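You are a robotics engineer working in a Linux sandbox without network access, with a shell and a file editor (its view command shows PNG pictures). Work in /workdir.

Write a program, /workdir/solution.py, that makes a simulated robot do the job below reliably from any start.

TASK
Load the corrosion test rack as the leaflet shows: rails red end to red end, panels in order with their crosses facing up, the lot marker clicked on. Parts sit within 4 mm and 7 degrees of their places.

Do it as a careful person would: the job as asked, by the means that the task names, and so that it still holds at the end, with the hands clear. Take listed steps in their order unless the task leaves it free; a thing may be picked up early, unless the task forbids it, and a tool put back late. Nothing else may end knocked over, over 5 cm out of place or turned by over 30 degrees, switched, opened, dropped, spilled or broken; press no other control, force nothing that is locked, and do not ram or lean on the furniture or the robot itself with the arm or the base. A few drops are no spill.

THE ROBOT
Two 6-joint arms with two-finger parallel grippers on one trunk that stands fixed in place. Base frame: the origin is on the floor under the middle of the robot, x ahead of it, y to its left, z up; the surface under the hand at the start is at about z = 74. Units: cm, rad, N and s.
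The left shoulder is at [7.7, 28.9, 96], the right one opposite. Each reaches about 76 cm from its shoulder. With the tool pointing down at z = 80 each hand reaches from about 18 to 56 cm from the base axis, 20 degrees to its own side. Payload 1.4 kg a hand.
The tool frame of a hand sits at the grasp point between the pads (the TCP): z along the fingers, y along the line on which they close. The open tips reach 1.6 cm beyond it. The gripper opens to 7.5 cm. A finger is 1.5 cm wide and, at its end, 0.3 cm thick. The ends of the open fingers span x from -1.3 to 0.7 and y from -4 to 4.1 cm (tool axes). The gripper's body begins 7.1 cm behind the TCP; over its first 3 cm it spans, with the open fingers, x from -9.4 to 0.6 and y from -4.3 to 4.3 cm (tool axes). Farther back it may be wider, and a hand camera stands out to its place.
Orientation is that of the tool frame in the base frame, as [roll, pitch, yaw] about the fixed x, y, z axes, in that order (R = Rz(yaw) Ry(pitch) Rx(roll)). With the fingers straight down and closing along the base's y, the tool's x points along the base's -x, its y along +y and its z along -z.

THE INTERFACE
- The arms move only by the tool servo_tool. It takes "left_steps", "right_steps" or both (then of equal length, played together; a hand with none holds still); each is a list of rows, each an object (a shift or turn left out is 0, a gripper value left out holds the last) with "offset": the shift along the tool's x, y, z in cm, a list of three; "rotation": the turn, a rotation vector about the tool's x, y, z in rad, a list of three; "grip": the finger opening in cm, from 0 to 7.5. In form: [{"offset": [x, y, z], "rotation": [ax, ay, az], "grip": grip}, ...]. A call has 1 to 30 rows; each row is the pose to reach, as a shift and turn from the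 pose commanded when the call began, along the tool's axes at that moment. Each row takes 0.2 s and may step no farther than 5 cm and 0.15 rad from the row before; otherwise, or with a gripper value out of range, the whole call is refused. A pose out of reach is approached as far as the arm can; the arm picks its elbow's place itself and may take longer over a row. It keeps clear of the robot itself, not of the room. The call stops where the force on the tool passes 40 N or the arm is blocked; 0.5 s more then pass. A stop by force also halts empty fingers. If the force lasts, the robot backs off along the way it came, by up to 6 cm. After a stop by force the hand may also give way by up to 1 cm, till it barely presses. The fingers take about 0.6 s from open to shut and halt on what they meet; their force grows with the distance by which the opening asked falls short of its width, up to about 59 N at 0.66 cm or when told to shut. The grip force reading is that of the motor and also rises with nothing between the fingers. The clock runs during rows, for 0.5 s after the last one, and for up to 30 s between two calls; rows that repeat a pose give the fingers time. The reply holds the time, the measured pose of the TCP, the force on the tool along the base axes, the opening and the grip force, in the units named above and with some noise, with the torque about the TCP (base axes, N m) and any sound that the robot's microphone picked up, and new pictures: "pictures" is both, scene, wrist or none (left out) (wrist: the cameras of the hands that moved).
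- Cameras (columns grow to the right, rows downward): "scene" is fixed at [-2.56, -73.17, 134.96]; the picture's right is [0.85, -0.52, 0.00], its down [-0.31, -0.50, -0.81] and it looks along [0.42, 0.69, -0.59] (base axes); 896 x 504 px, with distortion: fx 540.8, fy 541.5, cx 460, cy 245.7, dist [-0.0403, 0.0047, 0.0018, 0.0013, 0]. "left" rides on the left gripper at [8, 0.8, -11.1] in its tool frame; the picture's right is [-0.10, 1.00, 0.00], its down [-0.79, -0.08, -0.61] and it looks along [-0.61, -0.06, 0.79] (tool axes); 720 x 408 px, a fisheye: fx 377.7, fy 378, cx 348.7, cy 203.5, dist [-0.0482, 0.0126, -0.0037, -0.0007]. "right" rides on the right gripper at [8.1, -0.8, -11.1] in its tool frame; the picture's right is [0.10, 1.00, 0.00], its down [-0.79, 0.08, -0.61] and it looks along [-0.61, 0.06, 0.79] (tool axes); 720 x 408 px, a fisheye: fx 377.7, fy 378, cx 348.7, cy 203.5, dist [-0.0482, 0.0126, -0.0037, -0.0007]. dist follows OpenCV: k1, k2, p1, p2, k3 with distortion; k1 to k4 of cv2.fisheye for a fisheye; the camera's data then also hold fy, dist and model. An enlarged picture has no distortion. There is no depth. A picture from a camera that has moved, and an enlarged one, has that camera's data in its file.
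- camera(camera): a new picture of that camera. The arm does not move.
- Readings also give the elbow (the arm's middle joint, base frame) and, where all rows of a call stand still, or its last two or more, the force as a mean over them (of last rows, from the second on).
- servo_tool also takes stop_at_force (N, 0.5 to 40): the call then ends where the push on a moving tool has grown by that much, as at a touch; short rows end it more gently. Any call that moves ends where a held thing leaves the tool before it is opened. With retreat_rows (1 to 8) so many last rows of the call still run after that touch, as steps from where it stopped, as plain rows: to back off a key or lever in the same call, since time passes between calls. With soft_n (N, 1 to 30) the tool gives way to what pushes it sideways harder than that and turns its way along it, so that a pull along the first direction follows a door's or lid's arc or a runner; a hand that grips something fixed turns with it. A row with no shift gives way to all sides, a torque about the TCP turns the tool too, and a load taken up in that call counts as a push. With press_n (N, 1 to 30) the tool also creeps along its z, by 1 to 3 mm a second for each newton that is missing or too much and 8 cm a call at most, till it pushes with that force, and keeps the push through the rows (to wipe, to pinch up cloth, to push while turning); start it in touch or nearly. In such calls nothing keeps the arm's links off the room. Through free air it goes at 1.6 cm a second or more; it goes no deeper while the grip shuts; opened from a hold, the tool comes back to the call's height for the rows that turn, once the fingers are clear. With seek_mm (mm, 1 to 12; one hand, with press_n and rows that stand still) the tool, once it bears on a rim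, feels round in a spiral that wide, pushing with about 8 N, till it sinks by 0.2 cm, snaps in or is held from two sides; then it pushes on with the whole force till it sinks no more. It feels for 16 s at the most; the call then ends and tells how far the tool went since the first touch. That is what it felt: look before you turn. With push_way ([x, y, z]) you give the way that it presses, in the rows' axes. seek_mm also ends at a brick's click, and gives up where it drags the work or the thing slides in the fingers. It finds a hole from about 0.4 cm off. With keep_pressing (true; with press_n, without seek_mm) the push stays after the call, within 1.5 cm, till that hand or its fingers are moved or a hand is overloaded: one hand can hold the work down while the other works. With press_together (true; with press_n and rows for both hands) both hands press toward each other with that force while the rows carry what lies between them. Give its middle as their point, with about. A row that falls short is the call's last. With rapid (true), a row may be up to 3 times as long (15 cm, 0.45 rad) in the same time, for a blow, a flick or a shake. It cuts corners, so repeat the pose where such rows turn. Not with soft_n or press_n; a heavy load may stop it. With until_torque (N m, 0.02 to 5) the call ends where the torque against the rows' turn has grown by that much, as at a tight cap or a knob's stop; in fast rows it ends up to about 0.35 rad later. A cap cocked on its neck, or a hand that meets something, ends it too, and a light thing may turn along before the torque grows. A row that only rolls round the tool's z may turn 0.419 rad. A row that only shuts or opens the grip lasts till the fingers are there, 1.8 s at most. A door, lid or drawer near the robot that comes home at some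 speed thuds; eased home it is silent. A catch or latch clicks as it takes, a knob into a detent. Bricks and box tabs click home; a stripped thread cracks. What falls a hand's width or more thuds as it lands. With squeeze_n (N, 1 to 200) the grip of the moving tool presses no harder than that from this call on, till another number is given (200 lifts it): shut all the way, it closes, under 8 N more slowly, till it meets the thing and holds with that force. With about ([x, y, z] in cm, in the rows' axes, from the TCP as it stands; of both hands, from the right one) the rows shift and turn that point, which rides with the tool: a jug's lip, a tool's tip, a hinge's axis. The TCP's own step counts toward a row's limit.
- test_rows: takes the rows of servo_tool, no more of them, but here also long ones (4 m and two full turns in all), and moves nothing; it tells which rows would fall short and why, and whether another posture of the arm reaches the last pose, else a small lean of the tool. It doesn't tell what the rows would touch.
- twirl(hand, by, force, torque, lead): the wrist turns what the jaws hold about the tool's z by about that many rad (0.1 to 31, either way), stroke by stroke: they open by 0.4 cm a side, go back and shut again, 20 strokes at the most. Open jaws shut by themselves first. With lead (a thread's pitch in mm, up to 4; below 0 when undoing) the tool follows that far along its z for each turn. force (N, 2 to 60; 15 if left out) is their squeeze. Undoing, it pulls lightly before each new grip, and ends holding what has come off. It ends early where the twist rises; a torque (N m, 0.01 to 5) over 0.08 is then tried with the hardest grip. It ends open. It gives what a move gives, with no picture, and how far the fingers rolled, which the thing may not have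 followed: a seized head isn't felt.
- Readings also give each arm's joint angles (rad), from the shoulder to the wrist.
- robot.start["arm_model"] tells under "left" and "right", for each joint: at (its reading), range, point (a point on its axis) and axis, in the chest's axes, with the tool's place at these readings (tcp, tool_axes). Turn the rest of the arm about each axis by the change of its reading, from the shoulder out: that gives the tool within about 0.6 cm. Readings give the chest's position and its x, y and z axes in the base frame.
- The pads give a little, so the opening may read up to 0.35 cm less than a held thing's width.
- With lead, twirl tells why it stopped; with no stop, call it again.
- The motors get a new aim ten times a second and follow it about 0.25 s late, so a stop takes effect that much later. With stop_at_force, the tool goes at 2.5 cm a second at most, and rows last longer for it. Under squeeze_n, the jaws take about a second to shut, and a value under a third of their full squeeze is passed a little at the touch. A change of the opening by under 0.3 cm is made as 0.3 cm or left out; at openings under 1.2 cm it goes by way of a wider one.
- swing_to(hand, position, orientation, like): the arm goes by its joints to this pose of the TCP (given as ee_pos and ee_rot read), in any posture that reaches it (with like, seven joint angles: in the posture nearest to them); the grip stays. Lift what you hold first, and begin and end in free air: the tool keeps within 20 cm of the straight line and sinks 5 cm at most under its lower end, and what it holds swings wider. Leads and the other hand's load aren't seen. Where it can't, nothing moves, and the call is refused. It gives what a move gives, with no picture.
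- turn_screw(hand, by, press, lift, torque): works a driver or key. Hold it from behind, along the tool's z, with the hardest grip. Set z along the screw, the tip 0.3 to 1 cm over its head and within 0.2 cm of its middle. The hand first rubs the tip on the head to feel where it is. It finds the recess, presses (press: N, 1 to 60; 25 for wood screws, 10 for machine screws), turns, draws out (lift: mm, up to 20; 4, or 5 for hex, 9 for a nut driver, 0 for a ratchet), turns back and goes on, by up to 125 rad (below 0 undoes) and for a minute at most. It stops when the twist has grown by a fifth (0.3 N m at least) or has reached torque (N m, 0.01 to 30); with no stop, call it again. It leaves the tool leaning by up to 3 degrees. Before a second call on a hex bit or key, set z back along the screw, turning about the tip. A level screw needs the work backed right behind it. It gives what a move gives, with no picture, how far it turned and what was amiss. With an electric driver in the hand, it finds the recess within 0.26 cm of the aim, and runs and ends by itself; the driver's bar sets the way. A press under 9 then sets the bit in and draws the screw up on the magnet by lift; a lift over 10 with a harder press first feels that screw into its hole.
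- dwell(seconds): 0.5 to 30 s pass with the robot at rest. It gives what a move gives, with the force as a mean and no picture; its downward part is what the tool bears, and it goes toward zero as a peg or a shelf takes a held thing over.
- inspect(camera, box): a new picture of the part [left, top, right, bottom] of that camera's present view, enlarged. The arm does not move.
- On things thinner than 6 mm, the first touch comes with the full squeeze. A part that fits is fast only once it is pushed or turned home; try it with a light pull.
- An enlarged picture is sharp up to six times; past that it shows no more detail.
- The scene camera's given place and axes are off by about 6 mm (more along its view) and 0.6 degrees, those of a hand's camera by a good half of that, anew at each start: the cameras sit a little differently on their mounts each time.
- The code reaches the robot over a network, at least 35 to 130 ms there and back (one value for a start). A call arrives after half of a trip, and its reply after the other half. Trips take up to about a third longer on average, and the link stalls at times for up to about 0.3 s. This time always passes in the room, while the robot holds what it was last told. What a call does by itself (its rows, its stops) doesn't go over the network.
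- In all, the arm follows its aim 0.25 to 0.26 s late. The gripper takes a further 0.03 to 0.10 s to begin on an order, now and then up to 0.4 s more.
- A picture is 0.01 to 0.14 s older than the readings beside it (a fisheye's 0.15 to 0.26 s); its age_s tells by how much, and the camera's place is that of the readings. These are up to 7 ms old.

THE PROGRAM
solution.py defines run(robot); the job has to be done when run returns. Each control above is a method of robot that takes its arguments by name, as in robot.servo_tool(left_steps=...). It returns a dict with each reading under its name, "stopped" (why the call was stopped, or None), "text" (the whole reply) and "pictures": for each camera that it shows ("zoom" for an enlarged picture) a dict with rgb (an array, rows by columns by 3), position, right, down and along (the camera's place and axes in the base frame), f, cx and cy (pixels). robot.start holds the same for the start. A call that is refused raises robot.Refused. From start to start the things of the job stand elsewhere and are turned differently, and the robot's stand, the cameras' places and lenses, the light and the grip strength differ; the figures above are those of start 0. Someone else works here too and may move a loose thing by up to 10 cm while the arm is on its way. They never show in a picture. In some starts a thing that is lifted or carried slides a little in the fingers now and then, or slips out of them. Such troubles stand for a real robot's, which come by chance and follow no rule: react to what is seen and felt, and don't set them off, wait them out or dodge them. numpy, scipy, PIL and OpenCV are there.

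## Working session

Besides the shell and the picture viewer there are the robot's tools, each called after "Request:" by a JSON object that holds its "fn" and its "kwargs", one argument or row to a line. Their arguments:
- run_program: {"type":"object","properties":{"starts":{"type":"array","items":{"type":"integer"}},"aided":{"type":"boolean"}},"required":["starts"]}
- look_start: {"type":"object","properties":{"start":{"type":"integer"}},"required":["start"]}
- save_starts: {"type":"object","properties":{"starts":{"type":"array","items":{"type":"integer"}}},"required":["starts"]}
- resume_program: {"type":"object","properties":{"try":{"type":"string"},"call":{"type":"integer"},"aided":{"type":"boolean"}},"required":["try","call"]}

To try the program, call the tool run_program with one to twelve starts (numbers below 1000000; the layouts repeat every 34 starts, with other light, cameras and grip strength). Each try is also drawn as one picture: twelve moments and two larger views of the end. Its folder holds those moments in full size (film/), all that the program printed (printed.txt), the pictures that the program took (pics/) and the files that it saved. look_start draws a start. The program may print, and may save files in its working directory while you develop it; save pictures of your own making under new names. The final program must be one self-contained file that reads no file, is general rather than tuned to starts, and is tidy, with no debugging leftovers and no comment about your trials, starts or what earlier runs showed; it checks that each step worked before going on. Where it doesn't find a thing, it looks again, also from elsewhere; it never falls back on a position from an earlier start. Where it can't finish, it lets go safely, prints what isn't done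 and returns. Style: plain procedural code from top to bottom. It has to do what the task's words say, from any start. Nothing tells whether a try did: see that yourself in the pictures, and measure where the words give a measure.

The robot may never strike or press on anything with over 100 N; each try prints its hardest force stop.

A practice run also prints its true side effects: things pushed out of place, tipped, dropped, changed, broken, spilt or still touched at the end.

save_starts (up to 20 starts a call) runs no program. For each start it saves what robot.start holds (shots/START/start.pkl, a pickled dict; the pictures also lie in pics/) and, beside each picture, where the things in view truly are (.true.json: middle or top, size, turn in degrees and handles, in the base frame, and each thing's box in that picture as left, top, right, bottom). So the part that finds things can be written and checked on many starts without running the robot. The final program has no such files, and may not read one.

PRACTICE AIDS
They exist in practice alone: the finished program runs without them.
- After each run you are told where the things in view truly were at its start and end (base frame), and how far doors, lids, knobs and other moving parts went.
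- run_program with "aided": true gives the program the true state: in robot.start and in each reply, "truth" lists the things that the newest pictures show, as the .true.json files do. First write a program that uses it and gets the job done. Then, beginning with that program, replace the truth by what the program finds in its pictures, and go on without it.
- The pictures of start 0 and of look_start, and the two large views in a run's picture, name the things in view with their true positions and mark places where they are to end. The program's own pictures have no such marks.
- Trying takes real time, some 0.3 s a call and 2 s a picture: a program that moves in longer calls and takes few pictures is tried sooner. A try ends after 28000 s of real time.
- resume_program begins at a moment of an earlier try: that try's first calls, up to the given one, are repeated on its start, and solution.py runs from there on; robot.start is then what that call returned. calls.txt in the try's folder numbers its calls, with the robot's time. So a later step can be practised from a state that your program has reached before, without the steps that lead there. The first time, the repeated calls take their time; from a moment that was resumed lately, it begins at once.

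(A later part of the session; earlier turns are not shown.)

Request:
{"fn": "run_program", "kwargs": {
  "starts": [370,371,372,373,374,375,376,377]
}}

```text
start 370: the program ran to its end; ended at 881 s after 564 calls; force stops 0; side effects: none; picture: runs/052_start370/film.png
truly, at the start (base frame, cm): panel rack base middle [52.4, -17.8, 77.4], turned 92.0 degrees; slotted rail middle [40.9, -8.6, 76.7], turned -92.0 degrees; slotted rail middle [59.9, -9.1, 76.7], turned 88.0 degrees; zinc plated test panel middle [50.7, -35.9, 78.9], turned 178.0 degrees; copper plated test panel middle [58.9, 9.9, 78.9], turned -2.0 degrees; black oxide test panel middle [57.9, -28.1, 78.9], turned 178.0 degrees; blue painted test panel middle [52.2, 18.1, 78.9], turned 178.0 degrees; yellow painted test panel middle [43.9, -27.7, 78.9], turned -2.0 degrees; green painted test panel middle [44.9, 10.3, 78.9], turned 178.0 degrees; lot marker middle [33.8, -13.2, 76.1], turned -44.0 degrees; corrosion test kit board middle [48.4, -8.8, 75.3], turned -92.0 degrees; black banana plug middle [60.2, -47.5, 74.6], turned -90.0 degrees; black banana plug middle [60.2, -51.5, 74.6], turned -90.0 degrees; green banana plug middle [60.2, -56.0, 74.6], turned -90.0 degrees; red banana plug middle [60.2, 29.5, 74.6], turned -90.0 degrees; green banana plug middle [60.2, -60.0, 74.6], turned -90.0 degrees
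truly, at the end (base frame, cm): panel rack base middle [52.4, -17.8, 77.4], turned 92.0 degrees; slotted rail middle [53.9, -17.7, 78.2], turned 92.0 degrees; slotted rail middle [50.8, -17.9, 78.2], turned 92.0 degrees; zinc plated test panel middle [52.8, -26.0, 81.5], turned 92.0 degrees; copper plated test panel middle [52.6, -23.1, 81.5], turned 92.0 degrees; black oxide test panel middle [52.5, -20.2, 81.5], turned 92.0 degrees; blue painted test panel middle [52.4, -17.3, 81.5], turned 92.0 degrees; yellow painted test panel middle [52.4, -14.4, 81.5], turned 92.0 degrees; green painted test panel middle [52.1, -11.5, 81.5], turned 92.0 degrees; lot marker middle [51.9, -6.4, 79.9], turned 137.0 degrees

start 371: the program ran to its end; ended at 722 s after 463 calls; force stops 0; side effects: none; picture: runs/052_start371/film.png
truly, at the start (base frame, cm): panel rack base middle [37.6, -4.6, 77.4], turned -92.0 degrees; slotted rail middle [28.1, -4.3, 76.7], turned -92.0 degrees; slotted rail middle [47.1, -4.9, 76.7], turned 88.0 degrees; zinc plated test panel middle [37.6, -31.6, 78.9], turned 178.0 degrees; copper plated test panel middle [46.2, 14.1, 78.9], turned -2.0 degrees; black oxide test panel middle [44.9, -23.9, 78.9], turned 178.0 degrees; blue painted test panel middle [39.5, 22.3, 78.9], turned 178.0 degrees; yellow painted test panel middle [30.9, -23.4, 78.9], turned -2.0 degrees; green painted test panel middle [32.2, 14.6, 78.9], turned 178.0 degrees; lot marker middle [20.0, -30.0, 76.1], turned -2.0 degrees; corrosion test kit board middle [35.6, -4.5, 75.3], turned -92.0 degrees; red banana plug middle [45.2, 34.5, 74.6], turned -90.0 degrees; red banana plug middle [45.2, 38.5, 74.6], turned -90.0 degrees; yellow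 banana plug middle [45.2, 43.0, 74.6], turned -90.0 degrees; leaflet middle [66.7, 1.5, 87.3], turned -87.0 degrees; yellow banana plug middle [45.2, 47.0, 74.6], turned -90.0 degrees
truly, at the end (base frame, cm): panel rack base middle [37.7, -4.7, 77.4], turned -92.0 degrees; slotted rail middle [39.2, -4.8, 78.2], turned -92.0 degrees; slotted rail middle [36.2, -4.7, 78.2], turned -92.0 degrees; zinc plated test panel middle [37.9, 3.5, 81.5], turned -92.0 degrees; copper plated test panel middle [38.0, 0.6, 81.5], turned -92.0 degrees; black oxide test panel middle [37.9, -2.3, 81.5], turned -92.0 degrees; blue painted test panel middle [37.7, -5.2, 81.5], turned -92.0 degrees; yellow painted test panel middle [37.6, -8.1, 81.5], turned -92.0 degrees; green painted test panel middle [37.4, -11.0, 81.5], turned -92.0 degrees; lot marker middle [37.2, -16.1, 79.9], turned -102.0 degrees; yellow banana plug middle [45.2, 47.0, 74.6], turned -90.0 degrees; yellow banana plug middle [45.2, 43.0, 74.6], turned -90.0 degrees; red banana plug middle [45.2, 38.5, 74.6], turned -90.0 degrees; red banana plug middle [45.2, 34.5, 74.6], turned -90.0 degrees

start 372: the program ran to its end; ended at 821 s after 507 calls; force stops 0; side effects: none; picture: runs/052_start372/film.png
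truly, at the start (base frame, cm): panel rack base middle [46.5, -23.8, 77.4], turned -91.0 degrees; slotted rail middle [37.0, -23.7, 76.7], turned -91.0 degrees; slotted rail middle [56.0, -23.9, 76.7], turned 89.0 degrees; zinc plated test panel middle [47.3, -50.8, 78.9], turned 179.0 degrees; copper plated test panel middle [54.7, -4.9, 78.9], turned -1.0 degrees; black oxide test panel middle [54.3, -42.9, 78.9], turned 179.0 degrees; blue painted test panel middle [47.8, 3.2, 78.9], turned 179.0 degrees; yellow painted test panel middle [40.3, -42.8, 78.9], turned -1.0 degrees; green painted test panel middle [40.7, -4.8, 78.9], turned 179.0 degrees; lot marker middle [43.3, -54.1, 76.1], turned -24.0 degrees; corrosion test kit board middle [44.5, -23.8, 75.3], turned -91.0 degrees; red banana plug middle [55.2, 14.5, 74.6], turned -90.0 degrees; red banana plug middle [55.2, 18.5, 74.6], turned -90.0 degrees; yellow banana plug middle [55.2, 23.0, 74.6], turned -90.0 degrees; yellow banana plug middle [55.2, 27.0, 74.6], turned -90.0 degrees
truly, at the end (base frame, cm): panel rack base middle [46.5, -23.7, 77.4], turned -91.0 degrees; slotted rail middle [48.1, -23.7, 78.2], turned -90.0 degrees; slotted rail middle [45.1, -23.7, 78.2], turned -90.0 degrees; zinc plated test panel middle [46.6, -15.5, 81.5], turned -90.0 degrees; copper plated test panel middle [46.6, -18.4, 81.5], turned -90.0 degrees; black oxide test panel middle [46.6, -21.3, 81.5], turned -90.0 degrees; blue painted test panel middle [46.6, -24.2, 81.5], turned -90.0 degrees; yellow painted test panel middle [46.4, -27.1, 81.5], turned -90.0 degrees; green painted test panel middle [46.5, -30.0, 81.5], turned -90.0 degrees; lot marker middle [46.4, -35.1, 79.9], turned -117.0 degrees

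start 373: the program ran to its end; ended at 946 s after 554 calls; force stops 0; side effects: none; picture: runs/052_start373/film.png
truly, at the start (base frame, cm): panel rack base middle [46.5, -14.0, 77.4], turned -90.0 degrees; slotted rail middle [37.0, -14.0, 76.7], turned -90.0 degrees; slotted rail middle [60.4, -10.1, 76.7], turned 101.0 degrees; zinc plated test panel middle [47.5, -41.0, 78.9], turned 180.0 degrees; copper plated test panel middle [54.5, 5.0, 78.9], turned 0.0 degrees; black oxide test panel middle [54.5, -33.0, 78.9], turned 180.0 degrees; blue painted test panel middle [47.5, 13.0, 78.9], turned 180.0 degrees; yellow painted test panel middle [40.5, -33.0, 78.9], turned 0.0 degrees; green painted test panel middle [40.5, 5.0, 78.9], turned 180.0 degrees; lot marker middle [38.5, -47.7, 76.1], turned 3.0 degrees; corrosion test kit board middle [44.5, -14.0, 75.3], turned -90.0 degrees; red banana plug middle [55.2, 24.5, 74.6], turned -90.0 degrees; red banana plug middle [55.2, 28.5, 74.6], turned -90.0 degrees; yellow banana plug middle [55.2, 33.0, 74.6], turned -90.0 degrees; yellow banana plug middle [55.2, 37.0, 74.6], turned -90.0 degrees
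truly, at the end (base frame, cm): panel rack base middle [46.6, -13.9, 77.4], turned -89.0 degrees; slotted rail middle [48.1, -13.9, 78.2], turned -90.0 degrees; slotted rail middle [45.1, -13.9, 78.2], turned -90.0 degrees; zinc plated test panel middle [46.4, -5.7, 81.5], turned -90.0 degrees; copper plated test panel middle [46.6, -8.6, 81.5], turned -90.0 degrees; black oxide test panel middle [46.6, -11.5, 81.5], turned -90.0 degrees; blue painted test panel middle [46.7, -14.4, 81.5], turned -90.0 degrees; yellow painted test panel middle [46.7, -17.3, 81.5], turned -90.0 degrees; green painted test panel middle [46.7, -20.2, 81.5], turned -90.0 degrees; lot marker middle [46.7, -25.3, 79.9], turned -132.0 degrees

start 374: the program ran to its end; ended at 827 s after 492 calls; force stops 0; side effects: none; picture: runs/052_start374/film.png
truly, at the start (base frame, cm): panel rack base middle [41.8, -13.0, 77.4], turned -90.0 degrees; slotted rail middle [28.3, -15.3, 76.7], turned -78.0 degrees; slotted rail middle [58.6, -8.6, 74.4], turned 82.0 degrees; zinc plated test panel middle [42.6, -40.0, 78.9], turned 180.0 degrees; copper plated test panel middle [50.0, 5.9, 78.9], turned 0.0 degrees; black oxide test panel middle [49.7, -32.1, 78.9], turned 180.0 degrees; blue painted test panel middle [43.0, 14.0, 78.9], turned 180.0 degrees; yellow painted test panel middle [35.7, -32.0, 78.9], turned 0.0 degrees; green painted test panel middle [36.0, 6.0, 78.9], turned 180.0 degrees; lot marker middle [27.3, -44.2, 76.1], turned -47.0 degrees; corrosion test kit board middle [39.8, -13.0, 75.3], turned -90.0 degrees; red banana plug middle [50.2, 24.5, 74.6], turned -90.0 degrees; red banana plug middle [50.2, 28.5, 74.6], turned -90.0 degrees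; yellow banana plug middle [50.2, 33.0, 74.6], turned -90.0 degrees; yellow banana plug middle [50.2, 37.0, 74.6], turned -90.0 degrees
truly, at the end (base frame, cm): panel rack base middle [41.9, -13.1, 77.4], turned -90.0 degrees; slotted rail middle [43.4, -13.1, 78.2], turned -90.0 degrees; slotted rail middle [40.4, -13.1, 78.2], turned -90.0 degrees; zinc plated test panel middle [41.9, -4.9, 81.5], turned -90.0 degrees; copper plated test panel middle [42.0, -7.8, 81.5], turned -90.0 degrees; black oxide test panel middle [41.9, -10.7, 81.5], turned -90.0 degrees; blue painted test panel middle [42.0, -13.6, 81.5], turned -90.0 degrees; yellow painted test panel middle [42.0, -16.5, 81.5], turned -90.0 degrees; green painted test panel middle [42.0, -19.4, 81.5], turned -90.0 degrees; lot marker middle [41.9, -24.5, 79.9], turned -111.0 degrees; yellow banana plug middle [50.2, 37.0, 74.6], turned -90.0 degrees; yellow banana plug middle [50.2, 33.0, 74.6], turned -90.0 degrees

start 375: the program ran to its end; ended at 798 s after 507 calls; force stops 0; side effects: none; picture: runs/052_start375/film.png
truly, at the start (base frame, cm): panel rack base middle [47.4, -9.0, 77.4], turned -91.0 degrees; slotted rail middle [37.9, -8.9, 76.7], turned -91.0 degrees; slotted rail middle [56.9, -9.1, 76.7], turned 89.0 degrees; zinc plated test panel middle [48.1, -36.0, 78.9], turned 179.0 degrees; copper plated test panel middle [55.6, 9.9, 78.9], turned -1.0 degrees; black oxide test panel middle [55.2, -28.1, 78.9], turned 179.0 degrees; blue painted test panel middle [48.7, 18.0, 78.9], turned 179.0 degrees; yellow painted test panel middle [41.2, -27.9, 78.9], turned -1.0 degrees; green painted test panel middle [41.6, 10.1, 78.9], turned 179.0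 degrees; corrosion test kit board middle [45.4, -9.0, 75.3], turned -91.0 degrees; black banana plug middle [55.2, -47.5, 74.6], turned -90.0 degrees; red banana plug middle [55.2, 29.5, 74.6], turned -90.0 degrees; black banana plug middle [55.2, -51.5, 74.6], turned -90.0 degrees; green banana plug middle [55.2, -56.0, 74.6], turned -90.0 degrees; red banana plug middle [55.2, 33.5, 74.6], turned -90.0 degrees; green banana plug middle [55.2, -60.0, 74.6], turned -90.0 degrees
truly, at the end (base frame, cm): panel rack base middle [47.5, -9.1, 77.4], turned -90.0 degrees; slotted rail middle [46.0, -9.1, 78.2], turned -90.0 degrees; slotted rail middle [49.0, -9.1, 78.2], turned -90.0 degrees; zinc plated test panel middle [47.5, -0.9, 81.5], turned -90.0 degrees; copper plated test panel middle [47.6, -3.8, 81.5], turned -90.0 degrees; black oxide test panel middle [47.6, -6.7, 81.5], turned -90.0 degrees; blue painted test panel middle [47.4, -9.6, 81.5], turned -90.0 degrees; yellow painted test panel middle [47.6, -12.5, 81.5], turned -90.0 degrees; green painted test panel middle [47.5, -15.4, 81.5], turned -90.0 degrees; lot marker middle [47.4, -20.5, 79.9], turned -82.0 degrees; green banana plug middle [55.2, -56.0, 74.6], turned -90.0 degrees; black banana plug middle [55.2, -51.5, 74.6], turned -90.0 degrees; green banana plug middle [55.2, -60.0, 74.6], turned -90.0 degrees; black banana plug middle [55.2, -47.5, 74.6], turned -90.0 degrees

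start 376: the program ran to its end; ended at 732 s after 469 calls; force stops 0; side effects: none; picture: runs/052_start376/film.png
truly, at the start (base frame, cm): panel rack base middle [42.2, -19.2, 77.4], turned -89.0 degrees; slotted rail middle [32.7, -19.3, 76.7], turned -89.0 degrees; slotted rail middle [51.7, -19.2, 76.7], turned 91.0 degrees; zinc plated test panel middle [43.5, -46.2, 78.9], turned -179.0 degrees; copper plated test panel middle [50.0, -0.2, 78.9], turned 1.0 degrees; black oxide test panel middle [50.4, -38.2, 78.9], turned -179.0 degrees; blue painted test panel middle [43.0, 7.8, 78.9], turned -179.0 degrees; yellow painted test panel middle [36.4, -38.3, 78.9], turned 1.0 degrees; green painted test panel middle [36.0, -0.3, 78.9], turned -179.0 degrees; lot marker middle [28.5, -39.3, 76.1], turned 97.0 degrees; corrosion test kit board middle [40.2, -19.3, 75.3], turned -89.0 degrees; red banana plug middle [50.2, 19.5, 74.6], turned -90.0 degrees; red banana plug middle [50.2, 23.5, 74.6], turned -90.0 degrees; yellow banana plug middle [50.2, 28.0, 74.6], turned -90.0 degrees; yellow banana plug middle [50.2, 32.0, 74.6], turned -90.0 degrees; leaflet middle [71.0, -10.9, 87.3], turned -85.0 degrees
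truly, at the end (base frame, cm): panel rack base middle [42.2, -19.1, 77.4], turned -90.0 degrees; slotted rail middle [40.7, -19.2, 78.2], turned -90.0 degrees; slotted rail middle [43.7, -19.2, 78.2], turned -90.0 degrees; zinc plated test panel middle [42.3, -11.0, 81.5], turned -90.0 degrees; copper plated test panel middle [42.1, -13.9, 81.5], turned -90.0 degrees; black oxide test panel middle [42.2, -16.8, 81.5], turned -90.0 degrees; blue painted test panel middle [42.4, -19.7, 81.5], turned -90.0 degrees; yellow painted test panel middle [42.2, -22.6, 81.5], turned -90.0 degrees; green painted test panel middle [42.3, -25.5, 81.5], turned -90.0 degrees; lot marker middle [42.2, -30.5, 79.9], turned -86.0 degrees; yellow banana plug middle [50.2, 32.0, 74.6], turned -90.0 degrees

start 377: the program ran to its end; ended at 748 s after 498 calls; force stops 0; side effects: none; picture: runs/052_start377/film.png
truly, at the start (base frame, cm): panel rack base middle [36.5, -7.1, 77.4], turned 89.0 degrees; slotted rail middle [41.9, -15.0, 76.7], turned -89.0 degrees; slotted rail middle [60.9, -14.7, 76.7], turned 91.0 degrees; zinc plated test panel middle [52.8, -41.8, 78.9], turned -179.0 degrees; copper plated test panel middle [59.2, 4.3, 78.9], turned 1.0 degrees; black oxide test panel middle [59.7, -33.7, 78.9], turned -179.0 degrees; blue painted test panel middle [52.1, 12.2, 78.9], turned -179.0 degrees; yellow painted test panel middle [45.7, -33.9, 78.9], turned 1.0 degrees; green painted test panel middle [45.2, 4.1, 78.9], turned -179.0 degrees; lot marker middle [44.0, -39.5, 76.1], turned -134.0 degrees; red banana plug middle [60.2, 24.5, 74.6], turned -90.0 degrees; red banana plug middle [60.2, 28.5, 74.6], turned -90.0 degrees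; yellow banana plug middle [60.2, 33.0, 74.6], turned -90.0 degrees; corrosion test kit board middle [49.4, -14.9, 75.3], turned -89.0 degrees; yellow banana plug middle [60.2, 37.0, 74.6], turned -90.0 degrees; black banana plug middle [60.2, -52.5, 74.6], turned -90.0 degrees
truly, at the end (base frame, cm): panel rack base middle [36.6, -7.1, 77.4], turned 89.0 degrees; slotted rail middle [38.0, -7.1, 78.2], turned 89.0 degrees; slotted rail middle [35.1, -7.1, 78.2], turned 89.0 degrees; zinc plated test panel middle [36.3, -15.3, 81.5], turned 89.0 degrees; copper plated test panel middle [36.6, -12.4, 81.5], turned 89.0 degrees; black oxide test panel middle [36.5, -9.5, 81.5], turned 89.0 degrees; blue painted test panel middle [36.6, -6.6, 81.5], turned 89.0 degrees; yellow painted test panel middle [36.6, -3.7, 81.5], turned 89.0 degrees; green painted test panel middle [36.7, -0.8, 81.5], turned 89.0 degrees; lot marker middle [36.8, 4.3, 79.9], turned -164.0 degrees
```

```bash
cd /workdir; for s in 370 371 372 373 374 375 376 377; do echo $s $(wc -c < runs/052_start$s/printed.txt); done; md5sum solution.py; grep -c DBG solution.py; cat lay.py | head -20; cat layouts.txt | cut -c1-200 | head -40
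```

```text
370 0
371 0
372 0
373 0
374 0
375 0
376 0
377 0
9a76e28953072a54eb8d76403a5e760d  solution.py
0
import json,numpy as np
for s in range(34):
    T={}
    for c in ['scene','right','left']:
        for t in json.load(open(f'shots/{s}/pics/000_{c}.true.json'))['things']:
            T[(t['name'],tuple(t['centre']))]=t
    L=list(T.values())
    P={t['name'].split()[0]:t for t in L if 'test panel' in t['name']}
    def f(n): return [t for t in L if n in t['name']]
    def g(t): return '(%.1f,%.1f,%.1f y%d t%d)'%(*t['centre'],t['yaw'],t['tilt'])
    c=np.mean([t['centre'] for t in P.values()],0)
    print(s,'np',len(P),'pc %.1f %.1f'%(c[0],c[1]),'base',*[g(t) for t in f('rack base')],'rails',*[g(t) for t in f('rail')],'mk',*[g(t) for t in f('marker')],'leaf',*[g(t) for t in f('leaflet')])
    odd=[(k,g(t)) for k,t in P.items() if t['tilt']!=0 or abs(t['centre'][2]-78.9)>.1]
    print('      ',' '.join('%s %.0f,%.0f,%d'%(k[:3],t['centre'][0]-c[0],t['centre'][1]-c[1],t['yaw']) for k,t in sorted(P.items())),odd)
--- 0
   black oxide test panel [49.7, -32.1, 78.9] [0.3, 5.0, 7.5] 180.0 0
   blue painted test pane [43.0, 14.0, 78.9] [0.3, 5.0, 7.5] 180.0 0
   copper plated test pan [50.0, 5.9, 78.9] [0.3, 5.0, 7.5] 0.0 0
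   corrosion test kit boa [39.8, -13.0, 75.3] [70.0, 32.0, 2.6] -90.0 0
   green painted test pan [36.0, 6.0, 78.9] [0.3, 5.0, 7.5] 180.0 0
   leaflet                [72.1, -8.9, 87.3] [42.0, 19.3, 26.5] -99.0 0
   lot marker             [27.3, -44.2, 76.1] [1.8, 1.8, 2.6] -47.0 90
   panel rack base        [41.8, -13.0, 77.4] [25.0, 6.6, 4.4] -90.0 0
   slotted rail           [28.3, -15.3, 76.7] [20.0, 0.8, 3.0] -78.0 0
   slotted rail           [58.6, -8.6, 74.4] [20.0, 0.8, 3.0] 82.0 90
   yellow painted test pa [35.7, -32.0, 78.9] [0.3, 5.0, 7.5] 0.0 0
   zinc plated test panel [42.6, -40.0, 78.9] [0.3, 5.0, 7.5] 180.0 0
   others: ['red banana plug', 'yellow banana plug']
--- 1
   black oxide test panel [55.2, -28.1, 78.9] [0.3, 5.0, 7.5] 179.0 0
   blue painted test pane [48.7, 18.0, 78.9] [0.3, 5.0, 7.5] 179.0 0
   copper plated test pan [55.6, 9.9, 78.9] [0.3, 5.0, 7.5] -1.0 0
   green painted test pan [41.6, 10.1, 78.9] [0.3, 5.0, 7.5] 179.0 0
   lot marker             [43.9, -34.7, 76.1] [1.8, 1.8, 2.6] 103.0 90
   panel rack base        [47.4, -9.0, 77.4] [25.0, 6.6, 4.4] -91.0 0
   slotted rail           [37.9, -8.9, 76.7] [20.0, 0.8, 3.0] -91.0 0
   slotted rail           [56.9, -9.1, 76.7] [20.0, 0.8, 3.0] 89.0 0
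   yellow painted test pa [41.2, -27.9, 78.9] [0.3, 5.0, 7.5] -1.0 0
   zinc plated test panel [48.1, -36.0, 78.9] [0.3, 5.0, 7.5] 179.0 0
   others: ['black banana plug', 'red banana plug', 'yellow banana plug']
--- 2
   black oxide test panel [50.4, -38.2, 78.9] [0.3, 5.0, 7.5] -179.0 0
   blue painted test pane [43.0, 7.8, 78.9] [0.3, 5.0, 7.5] -179.0 0
   copper plated test pan [50.0, -0.2, 78.9] [0.3, 5.0, 7.5] 1.0 0
   corrosion test kit boa [40.2, -19.3, 75.3] [70.0, 32.0, 2.6] -89.0 0
   green painted test pan [36.0, -0.3, 78.9] [0.3, 5.0, 7.5] -179.0 0
   leaflet                [71.0, -10.9, 87.3] [42.0, 19.3, 26.5] -85.0 0
   lot marker             [28.5, -39.3, 76.1] [1.8, 1.8, 2.6] 97.0 90
   panel rack base        [42.2, -19.2, 77.4] [25.0, 6.6, 4.4] -89.0 0
   slotted rail           [32.7, -19.3, 76.7] [20.0, 0.8, 3.0] -89.0 0
   slotted rail           [51.7, -19.2, 76.7] [20.0, 0.8, 3.0] 91.0 0
   yellow painted test pa [36.4, -38.3, 78.9] [0.3, 5.0, 7.5] 1.0 0
   zinc plated test panel [43.5, -46.2, 78.9] [0.3, 5.0, 7.5] -179.0 0
   others: ['red banana plug', 'yellow banana plug']
```

View /workdir/runs/052_start377/film.png

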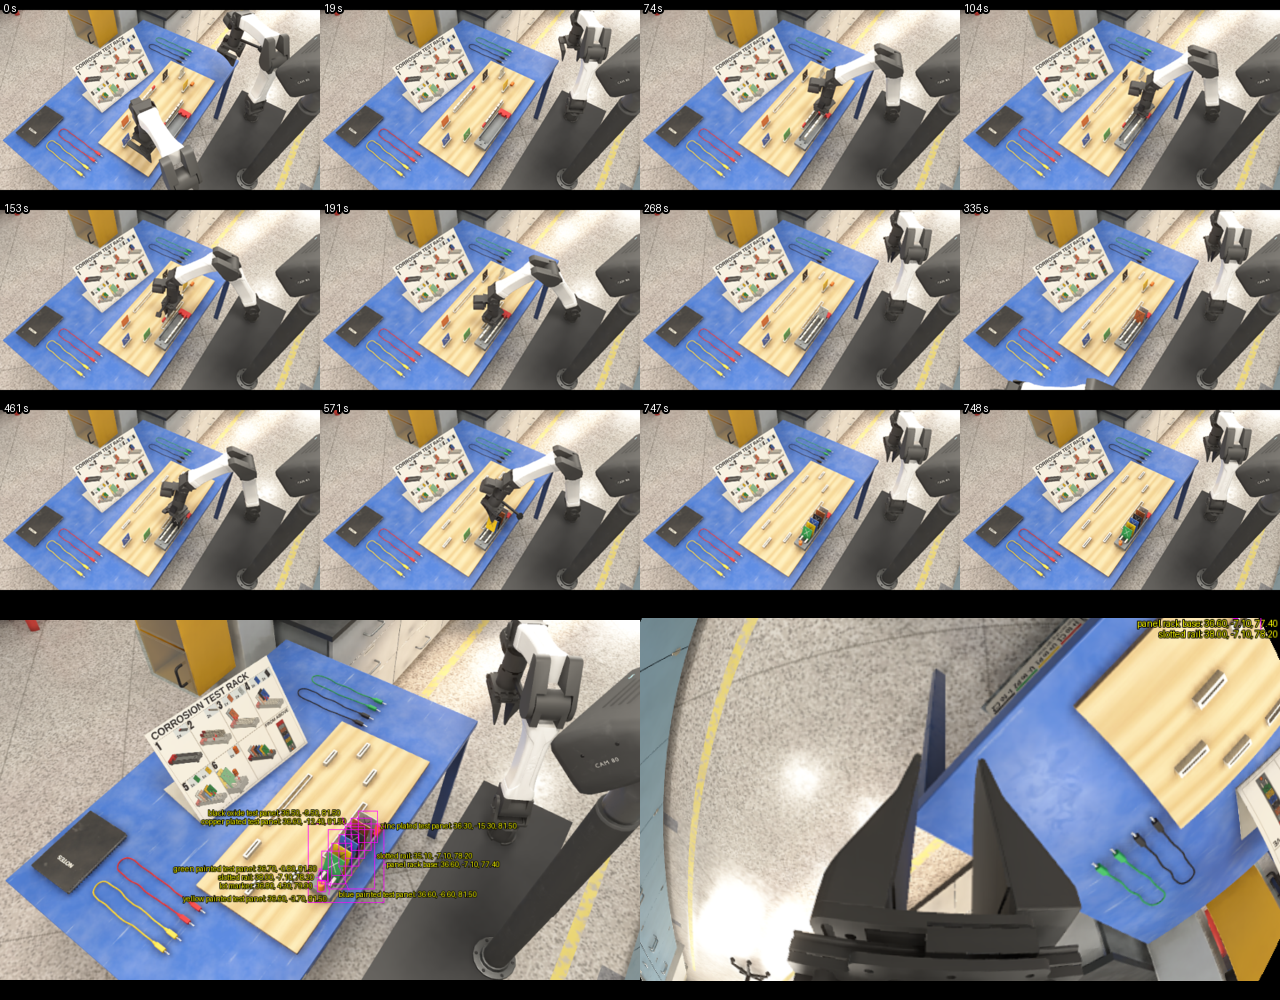

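Request:
{"fn": "run_program", "kwargs": {
  "starts": [385,386,389,391,392,394,397,398]
}}

```text
start 385: the program ran to its end; ended at 712 s after 481 calls; force stops 0; side effects: none; picture: runs/053_start385/film.png
truly, at the start (base frame, cm): panel rack base middle [28.5, -12.3, 77.4], turned -100.0 degrees; slotted rail middle [35.7, -19.3, 76.7], turned -91.0 degrees; slotted rail middle [54.7, -19.5, 76.7], turned 89.0 degrees; zinc plated test panel middle [45.9, -46.4, 78.9], turned 179.0 degrees; copper plated test panel middle [53.4, -0.5, 78.9], turned -1.0 degrees; black oxide test panel middle [52.9, -38.5, 78.9], turned 179.0 degrees; blue painted test panel middle [46.5, 7.6, 78.9], turned 179.0 degrees; yellow painted test panel middle [38.9, -38.3, 78.9], turned -1.0 degrees; green painted test panel middle [39.4, -0.4, 78.9], turned 179.0 degrees; lot marker middle [32.7, -48.7, 76.1], turned -155.0 degrees; corrosion test kit board middle [43.2, -19.4, 75.3], turned -91.0 degrees; red banana plug middle [55.2, 19.5, 74.6], turned -90.0 degrees; red banana plug middle [55.2, 23.5, 74.6], turned -90.0 degrees; yellow banana plug middle [55.2, 28.0, 74.6], turned -90.0 degrees
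truly, at the end (base frame, cm): panel rack base middle [30.2, -13.0, 77.4], turned -91.0 degrees; slotted rail middle [31.7, -13.0, 78.2], turned -91.0 degrees; slotted rail middle [28.7, -12.9, 78.2], turned -91.0 degrees; zinc plated test panel middle [30.2, -4.7, 81.5], turned -91.0 degrees; copper plated test panel middle [30.2, -7.6, 81.5], turned -91.0 degrees; black oxide test panel middle [30.3, -10.5, 81.5], turned -91.0 degrees; blue painted test panel middle [30.1, -13.4, 81.5], turned -91.0 degrees; yellow painted test panel middle [30.2, -16.3, 81.5], turned -91.0 degrees; green painted test panel middle [30.3, -19.2, 81.5], turned -91.0 degrees; lot marker middle [30.1, -24.4, 79.9], turned -101.0 degrees

start 386: the program ran to its end; ended at 770 s after 500 calls; force stops 0; side effects: none; picture: runs/053_start386/film.png
truly, at the start (base frame, cm): panel rack base middle [36.3, -14.2, 77.4], turned -88.0 degrees; slotted rail middle [26.8, -14.5, 76.7], turned -88.0 degrees; slotted rail middle [45.8, -13.8, 76.7], turned 92.0 degrees; zinc plated test panel middle [38.3, -41.1, 78.9], turned -178.0 degrees; copper plated test panel middle [43.6, 5.1, 78.9], turned 2.0 degrees; black oxide test panel middle [45.0, -32.9, 78.9], turned -178.0 degrees; blue painted test panel middle [36.3, 12.8, 78.9], turned -178.0 degrees; yellow painted test panel middle [31.0, -33.4, 78.9], turned 2.0 degrees; green painted test panel middle [29.6, 4.6, 78.9], turned -178.0 degrees; lot marker middle [19.1, -18.5, 76.1], turned 5.0 degrees; corrosion test kit board middle [34.3, -14.3, 75.3], turned -88.0 degrees; red banana plug middle [45.2, 24.5, 74.6], turned -90.0 degrees; leaflet middle [63.3, -14.7, 87.3], turned -89.0 degrees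; red banana plug middle [45.2, 28.5, 74.6], turned -90.0 degrees; yellow banana plug middle [45.2, 33.0, 74.6], turned -90.0 degrees; yellow banana plug middle [45.2, 37.0, 74.6], turned -90.0 degrees
truly, at the end (base frame, cm): panel rack base middle [36.4, -14.3, 77.4], turned -87.0 degrees; slotted rail middle [38.0, -14.2, 78.2], turned -87.0 degrees; slotted rail middle [34.9, -14.4, 78.2], turned -88.0 degrees; zinc plated test panel middle [36.1, -6.1, 81.5], turned -88.0 degrees; copper plated test panel middle [36.1, -9.0, 81.5], turned -88.0 degrees; black oxide test panel middle [36.2, -11.9, 81.5], turned -88.0 degrees; blue painted test panel middle [36.6, -14.8, 81.5], turned -88.0 degrees; yellow painted test panel middle [36.7, -17.7, 81.5], turned -88.0 degrees; green painted test panel middle [36.7, -20.6, 81.5], turned -88.0 degrees; lot marker middle [36.9, -25.6, 79.9], turned -180.0 degrees; yellow banana plug middle [45.2, 37.0, 74.6], turned -90.0 degrees; yellow banana plug middle [45.2, 33.0, 74.6], turned -90.0 degrees; red banana plug middle [45.2, 28.5, 74.6], turned -90.0 degrees

start 389: the program ran to its end; ended at 745 s after 524 calls; force stops 0; side effects: none; picture: runs/053_start389/film.png
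truly, at the start (base frame, cm): panel rack base middle [47.1, -22.8, 77.4], turned -90.0 degrees; slotted rail middle [35.0, -19.8, 76.7], turned 96.0 degrees; slotted rail middle [61.0, -23.2, 76.7], turned 87.0 degrees; zinc plated test panel middle [48.0, -49.8, 78.9], turned 180.0 degrees; copper plated test panel middle [55.1, -3.8, 78.9], turned 0.0 degrees; black oxide test panel middle [55.0, -41.8, 78.9], turned 180.0 degrees; blue painted test panel middle [48.2, 4.2, 78.9], turned 180.0 degrees; yellow painted test panel middle [41.0, -41.8, 78.9], turned 0.0 degrees; green painted test panel middle [41.1, -3.8, 78.9], turned 180.0 degrees; lot marker middle [39.0, -55.0, 76.1], turned 59.0 degrees; yellow banana plug middle [55.2, 27.0, 74.6], turned -90.0 degrees; yellow banana plug middle [55.2, 23.0, 74.6], turned -90.0 degrees; corrosion test kit board middle [45.1, -22.8, 75.3], turned -90.0 degrees; black banana plug middle [55.2, -62.5, 74.6], turned -90.0 degrees; red banana plug middle [55.2, 18.5, 74.6], turned -90.0 degrees; black banana plug middle [55.2, -66.5, 74.6], turned -90.0 degrees
truly, at the end (base frame, cm): panel rack base middle [47.1, -23.0, 77.4], turned -91.0 degrees; slotted rail middle [48.6, -23.0, 78.2], turned -91.0 degrees; slotted rail middle [45.5, -23.0, 78.2], turned -91.0 degrees; zinc plated test panel middle [47.2, -14.7, 81.5], turned -91.0 degrees; copper plated test panel middle [47.1, -17.6, 81.5], turned -91.0 degrees; black oxide test panel middle [47.1, -20.5, 81.5], turned -91.0 degrees; blue painted test panel middle [47.0, -23.4, 81.5], turned -91.0 degrees; yellow painted test panel middle [47.1, -26.3, 81.5], turned -91.0 degrees; green painted test panel middle [46.9, -29.2, 81.5], turned -91.0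 degrees; lot marker middle [46.9, -34.4, 79.9], turned 123.0 degrees; black banana plug middle [55.2, -62.5, 74.6], turned -90.0 degrees; black banana plug middle [55.2, -66.5, 74.6], turned -90.0 degrees

start 391: the program ran to its end; ended at 827 s after 522 calls; force stops 0; side effects: none; picture: runs/053_start391/film.png
truly, at the start (base frame, cm): panel rack base middle [37.2, -9.3, 77.4], turned -89.0 degrees; slotted rail middle [23.2, -12.3, 76.7], turned 84.0 degrees; slotted rail middle [49.5, -13.4, 76.7], turned 99.0 degrees; zinc plated test panel middle [38.8, -36.2, 78.9], turned -179.0 degrees; copper plated test panel middle [44.7, 9.9, 78.9], turned 1.0 degrees; black oxide test panel middle [45.6, -28.1, 78.9], turned -179.0 degrees; blue painted test panel middle [37.5, 17.7, 78.9], turned -179.0 degrees; yellow painted test panel middle [31.6, -28.4, 78.9], turned 1.0 degrees; green painted test panel middle [30.7, 9.6, 78.9], turned -179.0 degrees; lot marker middle [29.3, -44.4, 76.1], turned -10.0 degrees; corrosion test kit board middle [35.2, -9.3, 75.3], turned -89.0 degrees; leaflet middle [65.7, -1.3, 87.3], turned -92.0 degrees; red banana plug middle [45.2, 29.5, 74.6], turned -90.0 degrees; red banana plug middle [45.2, 33.5, 74.6], turned -90.0 degrees; yellow banana plug middle [45.2, 38.0, 74.6], turned -90.0 degrees
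truly, at the end (base frame, cm): panel rack base middle [37.2, -9.3, 77.4], turned -88.0 degrees; slotted rail middle [38.7, -9.2, 78.2], turned -88.0 degrees; slotted rail middle [35.7, -9.3, 78.2], turned -88.0 degrees; zinc plated test panel middle [37.0, -1.0, 81.5], turned -88.0 degrees; copper plated test panel middle [37.1, -3.9, 81.5], turned -88.0 degrees; black oxide test panel middle [37.3, -6.8, 81.5], turned -88.0 degrees; blue painted test panel middle [37.2, -9.7, 81.5], turned -88.0 degrees; yellow painted test panel middle [37.4, -12.6, 81.5], turned -88.0 degrees; green painted test panel middle [37.5, -15.5, 81.5], turned -88.0 degrees; lot marker middle [37.6, -20.7, 79.9], turned -82.0 degrees; green banana plug middle [45.2, -56.0, 74.6], turned -90.0 degrees; black banana plug middle [45.2, -51.5, 74.6], turned -90.0 degrees; green banana plug middle [45.2, -60.0, 74.6], turned -90.0 degrees; black banana plug middle [45.2, -47.5, 74.6], turned -90.0 degrees

start 392: the program ran to its end; ended at 1064 s after 722 calls; force stops 0; side effects: none; picture: runs/053_start392/film.png
truly, at the start (base frame, cm): panel rack base middle [43.0, 5.9, 77.4], turned 141.0 degrees; slotted rail middle [40.4, 28.3, 76.7], turned -50.0 degrees; slotted rail middle [48.3, 37.0, 76.7], turned 135.0 degrees; zinc plated test panel middle [61.6, 12.0, 78.9], turned -135.0 degrees; copper plated test panel middle [33.7, 49.2, 78.9], turned 45.0 degrees; black oxide test panel middle [60.8, 22.6, 78.9], turned -135.0 degrees; blue painted test panel middle [23.1, 49.8, 78.9], turned -135.0 degrees; yellow painted test panel middle [51.0, 12.6, 78.9], turned 45.0 degrees; green painted test panel middle [23.9, 39.2, 78.9], turned -135.0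 degrees; lot marker middle [54.6, 12.9, 76.1], turned 149.0 degrees; corrosion test kit board middle [40.2, 28.8, 75.3], turned -45.0 degrees; red banana plug middle [21.7, 63.4, 74.6], turned -45.0 degrees; red banana plug middle [18.9, 66.3, 74.6], turned -45.0 degrees
truly, at the end (base frame, cm): panel rack base middle [43.6, 7.7, 77.4], turned 138.0 degrees; slotted rail middle [42.6, 6.6, 78.2], turned 138.0 degrees; slotted rail middle [44.6, 8.9, 78.2], turned 138.0 degrees; zinc plated test panel middle [49.7, 2.3, 81.5], turned 138.0 degrees; copper plated test panel middle [47.5, 4.1, 81.5], turned 138.0 degrees; black oxide test panel middle [45.4, 6.2, 81.5], turned 138.0 degrees; blue painted test panel middle [43.3, 8.1, 81.5], turned 138.0 degrees; yellow painted test panel middle [41.1, 10.0, 81.5], turned 138.0 degrees; green painted test panel middle [39.0, 12.0, 81.5], turned 138.0 degrees; lot marker middle [35.1, 15.4, 79.9], turned 63.0 degrees; red banana plug middle [21.7, 63.4, 74.6], turned -45.0 degrees; red banana plug middle [18.9, 66.3, 74.6], turned -45.0 degrees; yellow banana plug middle [15.7, 69.4, 74.6], turned -45.0 degrees; yellow banana plug middle [12.9, 72.3, 74.6], turned -45.0 degrees; red test lead middle [31.2, 75.7, 74.3]; yellow test lead middle [25.2, 81.7, 74.3]

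start 394: the program ran to its end; ended at 1439 s after 902 calls; force stops 0; side effects: none; picture: runs/053_start394/film.png
truly, at the start (base frame, cm): panel rack base middle [34.3, -1.8, 77.4], turned 91.0 degrees; slotted rail middle [40.7, -9.1, 76.7], turned -90.0 degrees; slotted rail middle [61.9, -11.5, 76.7], turned 89.0 degrees; zinc plated test panel middle [51.0, -36.2, 78.9], turned 180.0 degrees; copper plated test panel middle [58.3, 9.8, 78.9], turned 0.0 degrees; black oxide test panel middle [58.1, -28.2, 78.9], turned 180.0 degrees; blue painted test panel middle [51.4, 17.8, 78.9], turned 180.0 degrees; yellow painted test panel middle [44.1, -28.1, 78.9], turned 0.0 degrees; green painted test panel middle [44.3, 9.9, 78.9], turned 180.0 degrees; lot marker middle [35.2, -31.0, 76.1], turned 13.0 degrees; corrosion test kit board middle [48.2, -9.1, 75.3], turned -90.0 degrees; red banana plug middle [60.2, 29.5, 74.6], turned -90.0 degrees; red banana plug middle [60.2, 33.5, 74.6], turned -90.0 degrees
truly, at the end (base frame, cm): panel rack base middle [35.2, -1.3, 77.4], turned 90.0 degrees; slotted rail middle [36.7, -1.3, 78.2], turned 90.0 degrees; slotted rail middle [33.7, -1.3, 78.2], turned 90.0 degrees; zinc plated test panel middle [35.2, -9.5, 81.5], turned 90.0 degrees; copper plated test panel middle [35.2, -6.6, 81.5], turned 90.0 degrees; black oxide test panel middle [35.3, -3.7, 81.5], turned 90.0 degrees; blue painted test panel middle [35.2, -0.8, 81.5], turned 90.0 degrees; yellow painted test panel middle [35.4, 2.1, 81.5], turned 90.0 degrees; green painted test panel middle [35.2, 5.0, 81.5], turned 90.0 degrees; lot marker middle [35.3, 10.1, 79.9], turned 146.0 degrees

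start 397: the program ran to its end; ended at 895 s after 578 calls; force stops 0; side effects: none; picture: runs/053_start397/film.png
truly, at the start (base frame, cm): panel rack base middle [28.0, -4.8, 76.9], turned 92.0 degrees; slotted rail middle [37.1, -8.4, 76.7], turned -90.0 degrees; slotted rail middle [56.1, -8.3, 76.7], turned 90.0 degrees; zinc plated test panel middle [47.7, -35.3, 78.9], turned -180.0 degrees; copper plated test panel middle [54.5, 10.7, 78.9], turned 0.0 degrees; black oxide test panel middle [54.7, -27.3, 78.9], turned -180.0 degrees; blue painted test panel middle [47.5, 18.7, 78.9], turned -180.0 degrees; yellow painted test panel middle [40.7, -27.4, 78.9], turned 0.0 degrees; green painted test panel middle [40.5, 10.6, 78.9], turned -180.0 degrees; lot marker middle [33.3, -35.8, 76.1], turned -150.0 degrees; red banana plug middle [55.2, 29.5, 74.6], turned -90.0 degrees; red banana plug middle [55.2, 33.5, 74.6], turned -90.0 degrees; yellow banana plug middle [55.2, 38.0, 74.6], turned -90.0 degrees; black banana plug middle [55.2, -47.5, 74.6], turned -90.0 degrees; black banana plug middle [55.2, -51.5, 74.6], turned -90.0 degrees; corrosion test kit board middle [44.6, -8.3, 75.3], turned -90.0 degrees
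truly, at the end (base frame, cm): panel rack base middle [31.6, -4.1, 77.4], turned 90.0 degrees; slotted rail middle [30.1, -4.1, 78.2], turned 90.0 degrees; slotted rail middle [33.2, -4.1, 78.2], turned 90.0 degrees; zinc plated test panel middle [31.6, -12.3, 81.5], turned 90.0 degrees; copper plated test panel middle [31.7, -9.4, 81.5], turned 90.0 degrees; black oxide test panel middle [31.7, -6.5, 81.5], turned 90.0 degrees; blue painted test panel middle [31.8, -3.6, 81.5], turned 90.0 degrees; yellow painted test panel middle [31.6, -0.7, 81.5], turned 90.0 degrees; green painted test panel middle [31.6, 2.2, 81.5], turned 90.0 degrees; lot marker middle [31.6, 7.3, 79.9], turned 96.0 degrees; green banana plug middle [55.2, -56.0, 74.6], turned -90.0 degrees; black banana plug middle [55.2, -51.5, 74.6], turned -90.0 degrees; green banana plug middle [55.2, -60.0, 74.6], turned -90.0 degrees; black banana plug middle [55.2, -47.5, 74.6], turned -90.0 degrees

start 398: the program ran to its end; ended at 1080 s after 752 calls; force stops 0; side effects: none; picture: runs/053_start398/film.png
truly, at the start (base frame, cm): panel rack base middle [42.1, -10.5, 77.4], turned 139.0 degrees; slotted rail middle [49.2, -7.0, 76.7], turned -45.0 degrees; slotted rail middle [62.7, 6.4, 76.7], turned 135.0 degrees; zinc plated test panel middle [75.7, -18.8, 78.9], turned -135.0 degrees; copper plated test panel middle [48.3, 18.8, 78.9], turned 45.0 degrees; black oxide test panel middle [75.0, -8.2, 78.9], turned -135.0 degrees; blue painted test panel middle [37.7, 19.6, 78.9], turned -135.0 degrees; yellow painted test panel middle [65.1, -18.0, 78.9], turned 45.0 degrees; green painted test panel middle [38.3, 9.0, 78.9], turned -135.0 degrees; lot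 marker middle [72.3, -24.3, 76.1], turned 84.0 degrees; red banana plug middle [35.8, 35.2, 74.6], turned -45.0 degrees; red banana plug middle [33.0, 38.0, 74.6], turned -45.0 degrees; yellow banana plug middle [29.8, 41.2, 74.6], turned -45.0 degrees; yellow banana plug middle [27.0, 44.0, 74.6], turned -45.0 degrees; corrosion test kit board middle [54.6, -1.7, 75.3], turned -45.0 degrees; red test lead middle [45.3, 47.5, 74.3]
truly, at the end (base frame, cm): panel rack base middle [43.3, -8.7, 77.4], turned 137.0 degrees; slotted rail middle [44.3, -7.6, 78.2], turned 137.0 degrees; slotted rail middle [42.3, -9.8, 78.2], turned 137.0 degrees; zinc plated test panel middle [49.3, -14.3, 81.5], turned 137.0 degrees; copper plated test panel middle [47.2, -12.4, 81.5], turned 137.0 degrees; black oxide test panel middle [45.1, -10.4, 81.5], turned 137.0 degrees; blue painted test panel middle [42.9, -8.5, 81.5], turned 137.0 degrees; yellow painted test panel middle [40.8, -6.4, 81.5], turned 137.0 degrees; green painted test panel middle [38.7, -4.4, 81.5], turned 137.0 degrees; lot marker middle [35.0, -0.9, 79.9], turned 162.0 degrees; yellow banana plug middle [27.0, 44.0, 74.6], turned -45.0 degrees; yellow banana plug middle [29.8, 41.2, 74.6], turned -45.0 degrees; yellow test lead middle [39.3, 53.4, 74.3]; red banana plug middle [33.0, 38.0, 74.6], turned -45.0 degrees; red banana plug middle [35.8, 35.2, 74.6], turned -45.0 degrees; red test lead middle [45.3, 47.5, 74.3]
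```

```bash
cd /workdir; ls runs/052_start377 | head; ls runs/052_start377/pics | wc -l; ls runs/052_start377/pics | head -8; awk '{print $4}' runs/052_start377/calls.txt | sort | uniq -c; f=$(ls runs/052_start377/pics/*.json | sed -n 20p); head -c 600 $f
```

```text
calls.txt
film
film.png
pics
printed.txt
solution.py
282
000_left.json
000_left.png
000_right.json
000_right.png
000_scene.json
000_scene.png
002_left.json
002_left.png
    113 camera
     25 inspect
    310 servo_tool
     50 test_rows
{"position": [21.89, 8.94, 91.4], "right": [0.8477, 0.465, 0.2553], "down": [-0.1563, -0.2411, 0.9578], "along": [0.5069, -0.8519, -0.1317], "f": 560.0, "cx": 390.4, "cy": 389.9, "age_s": 0.178}
```

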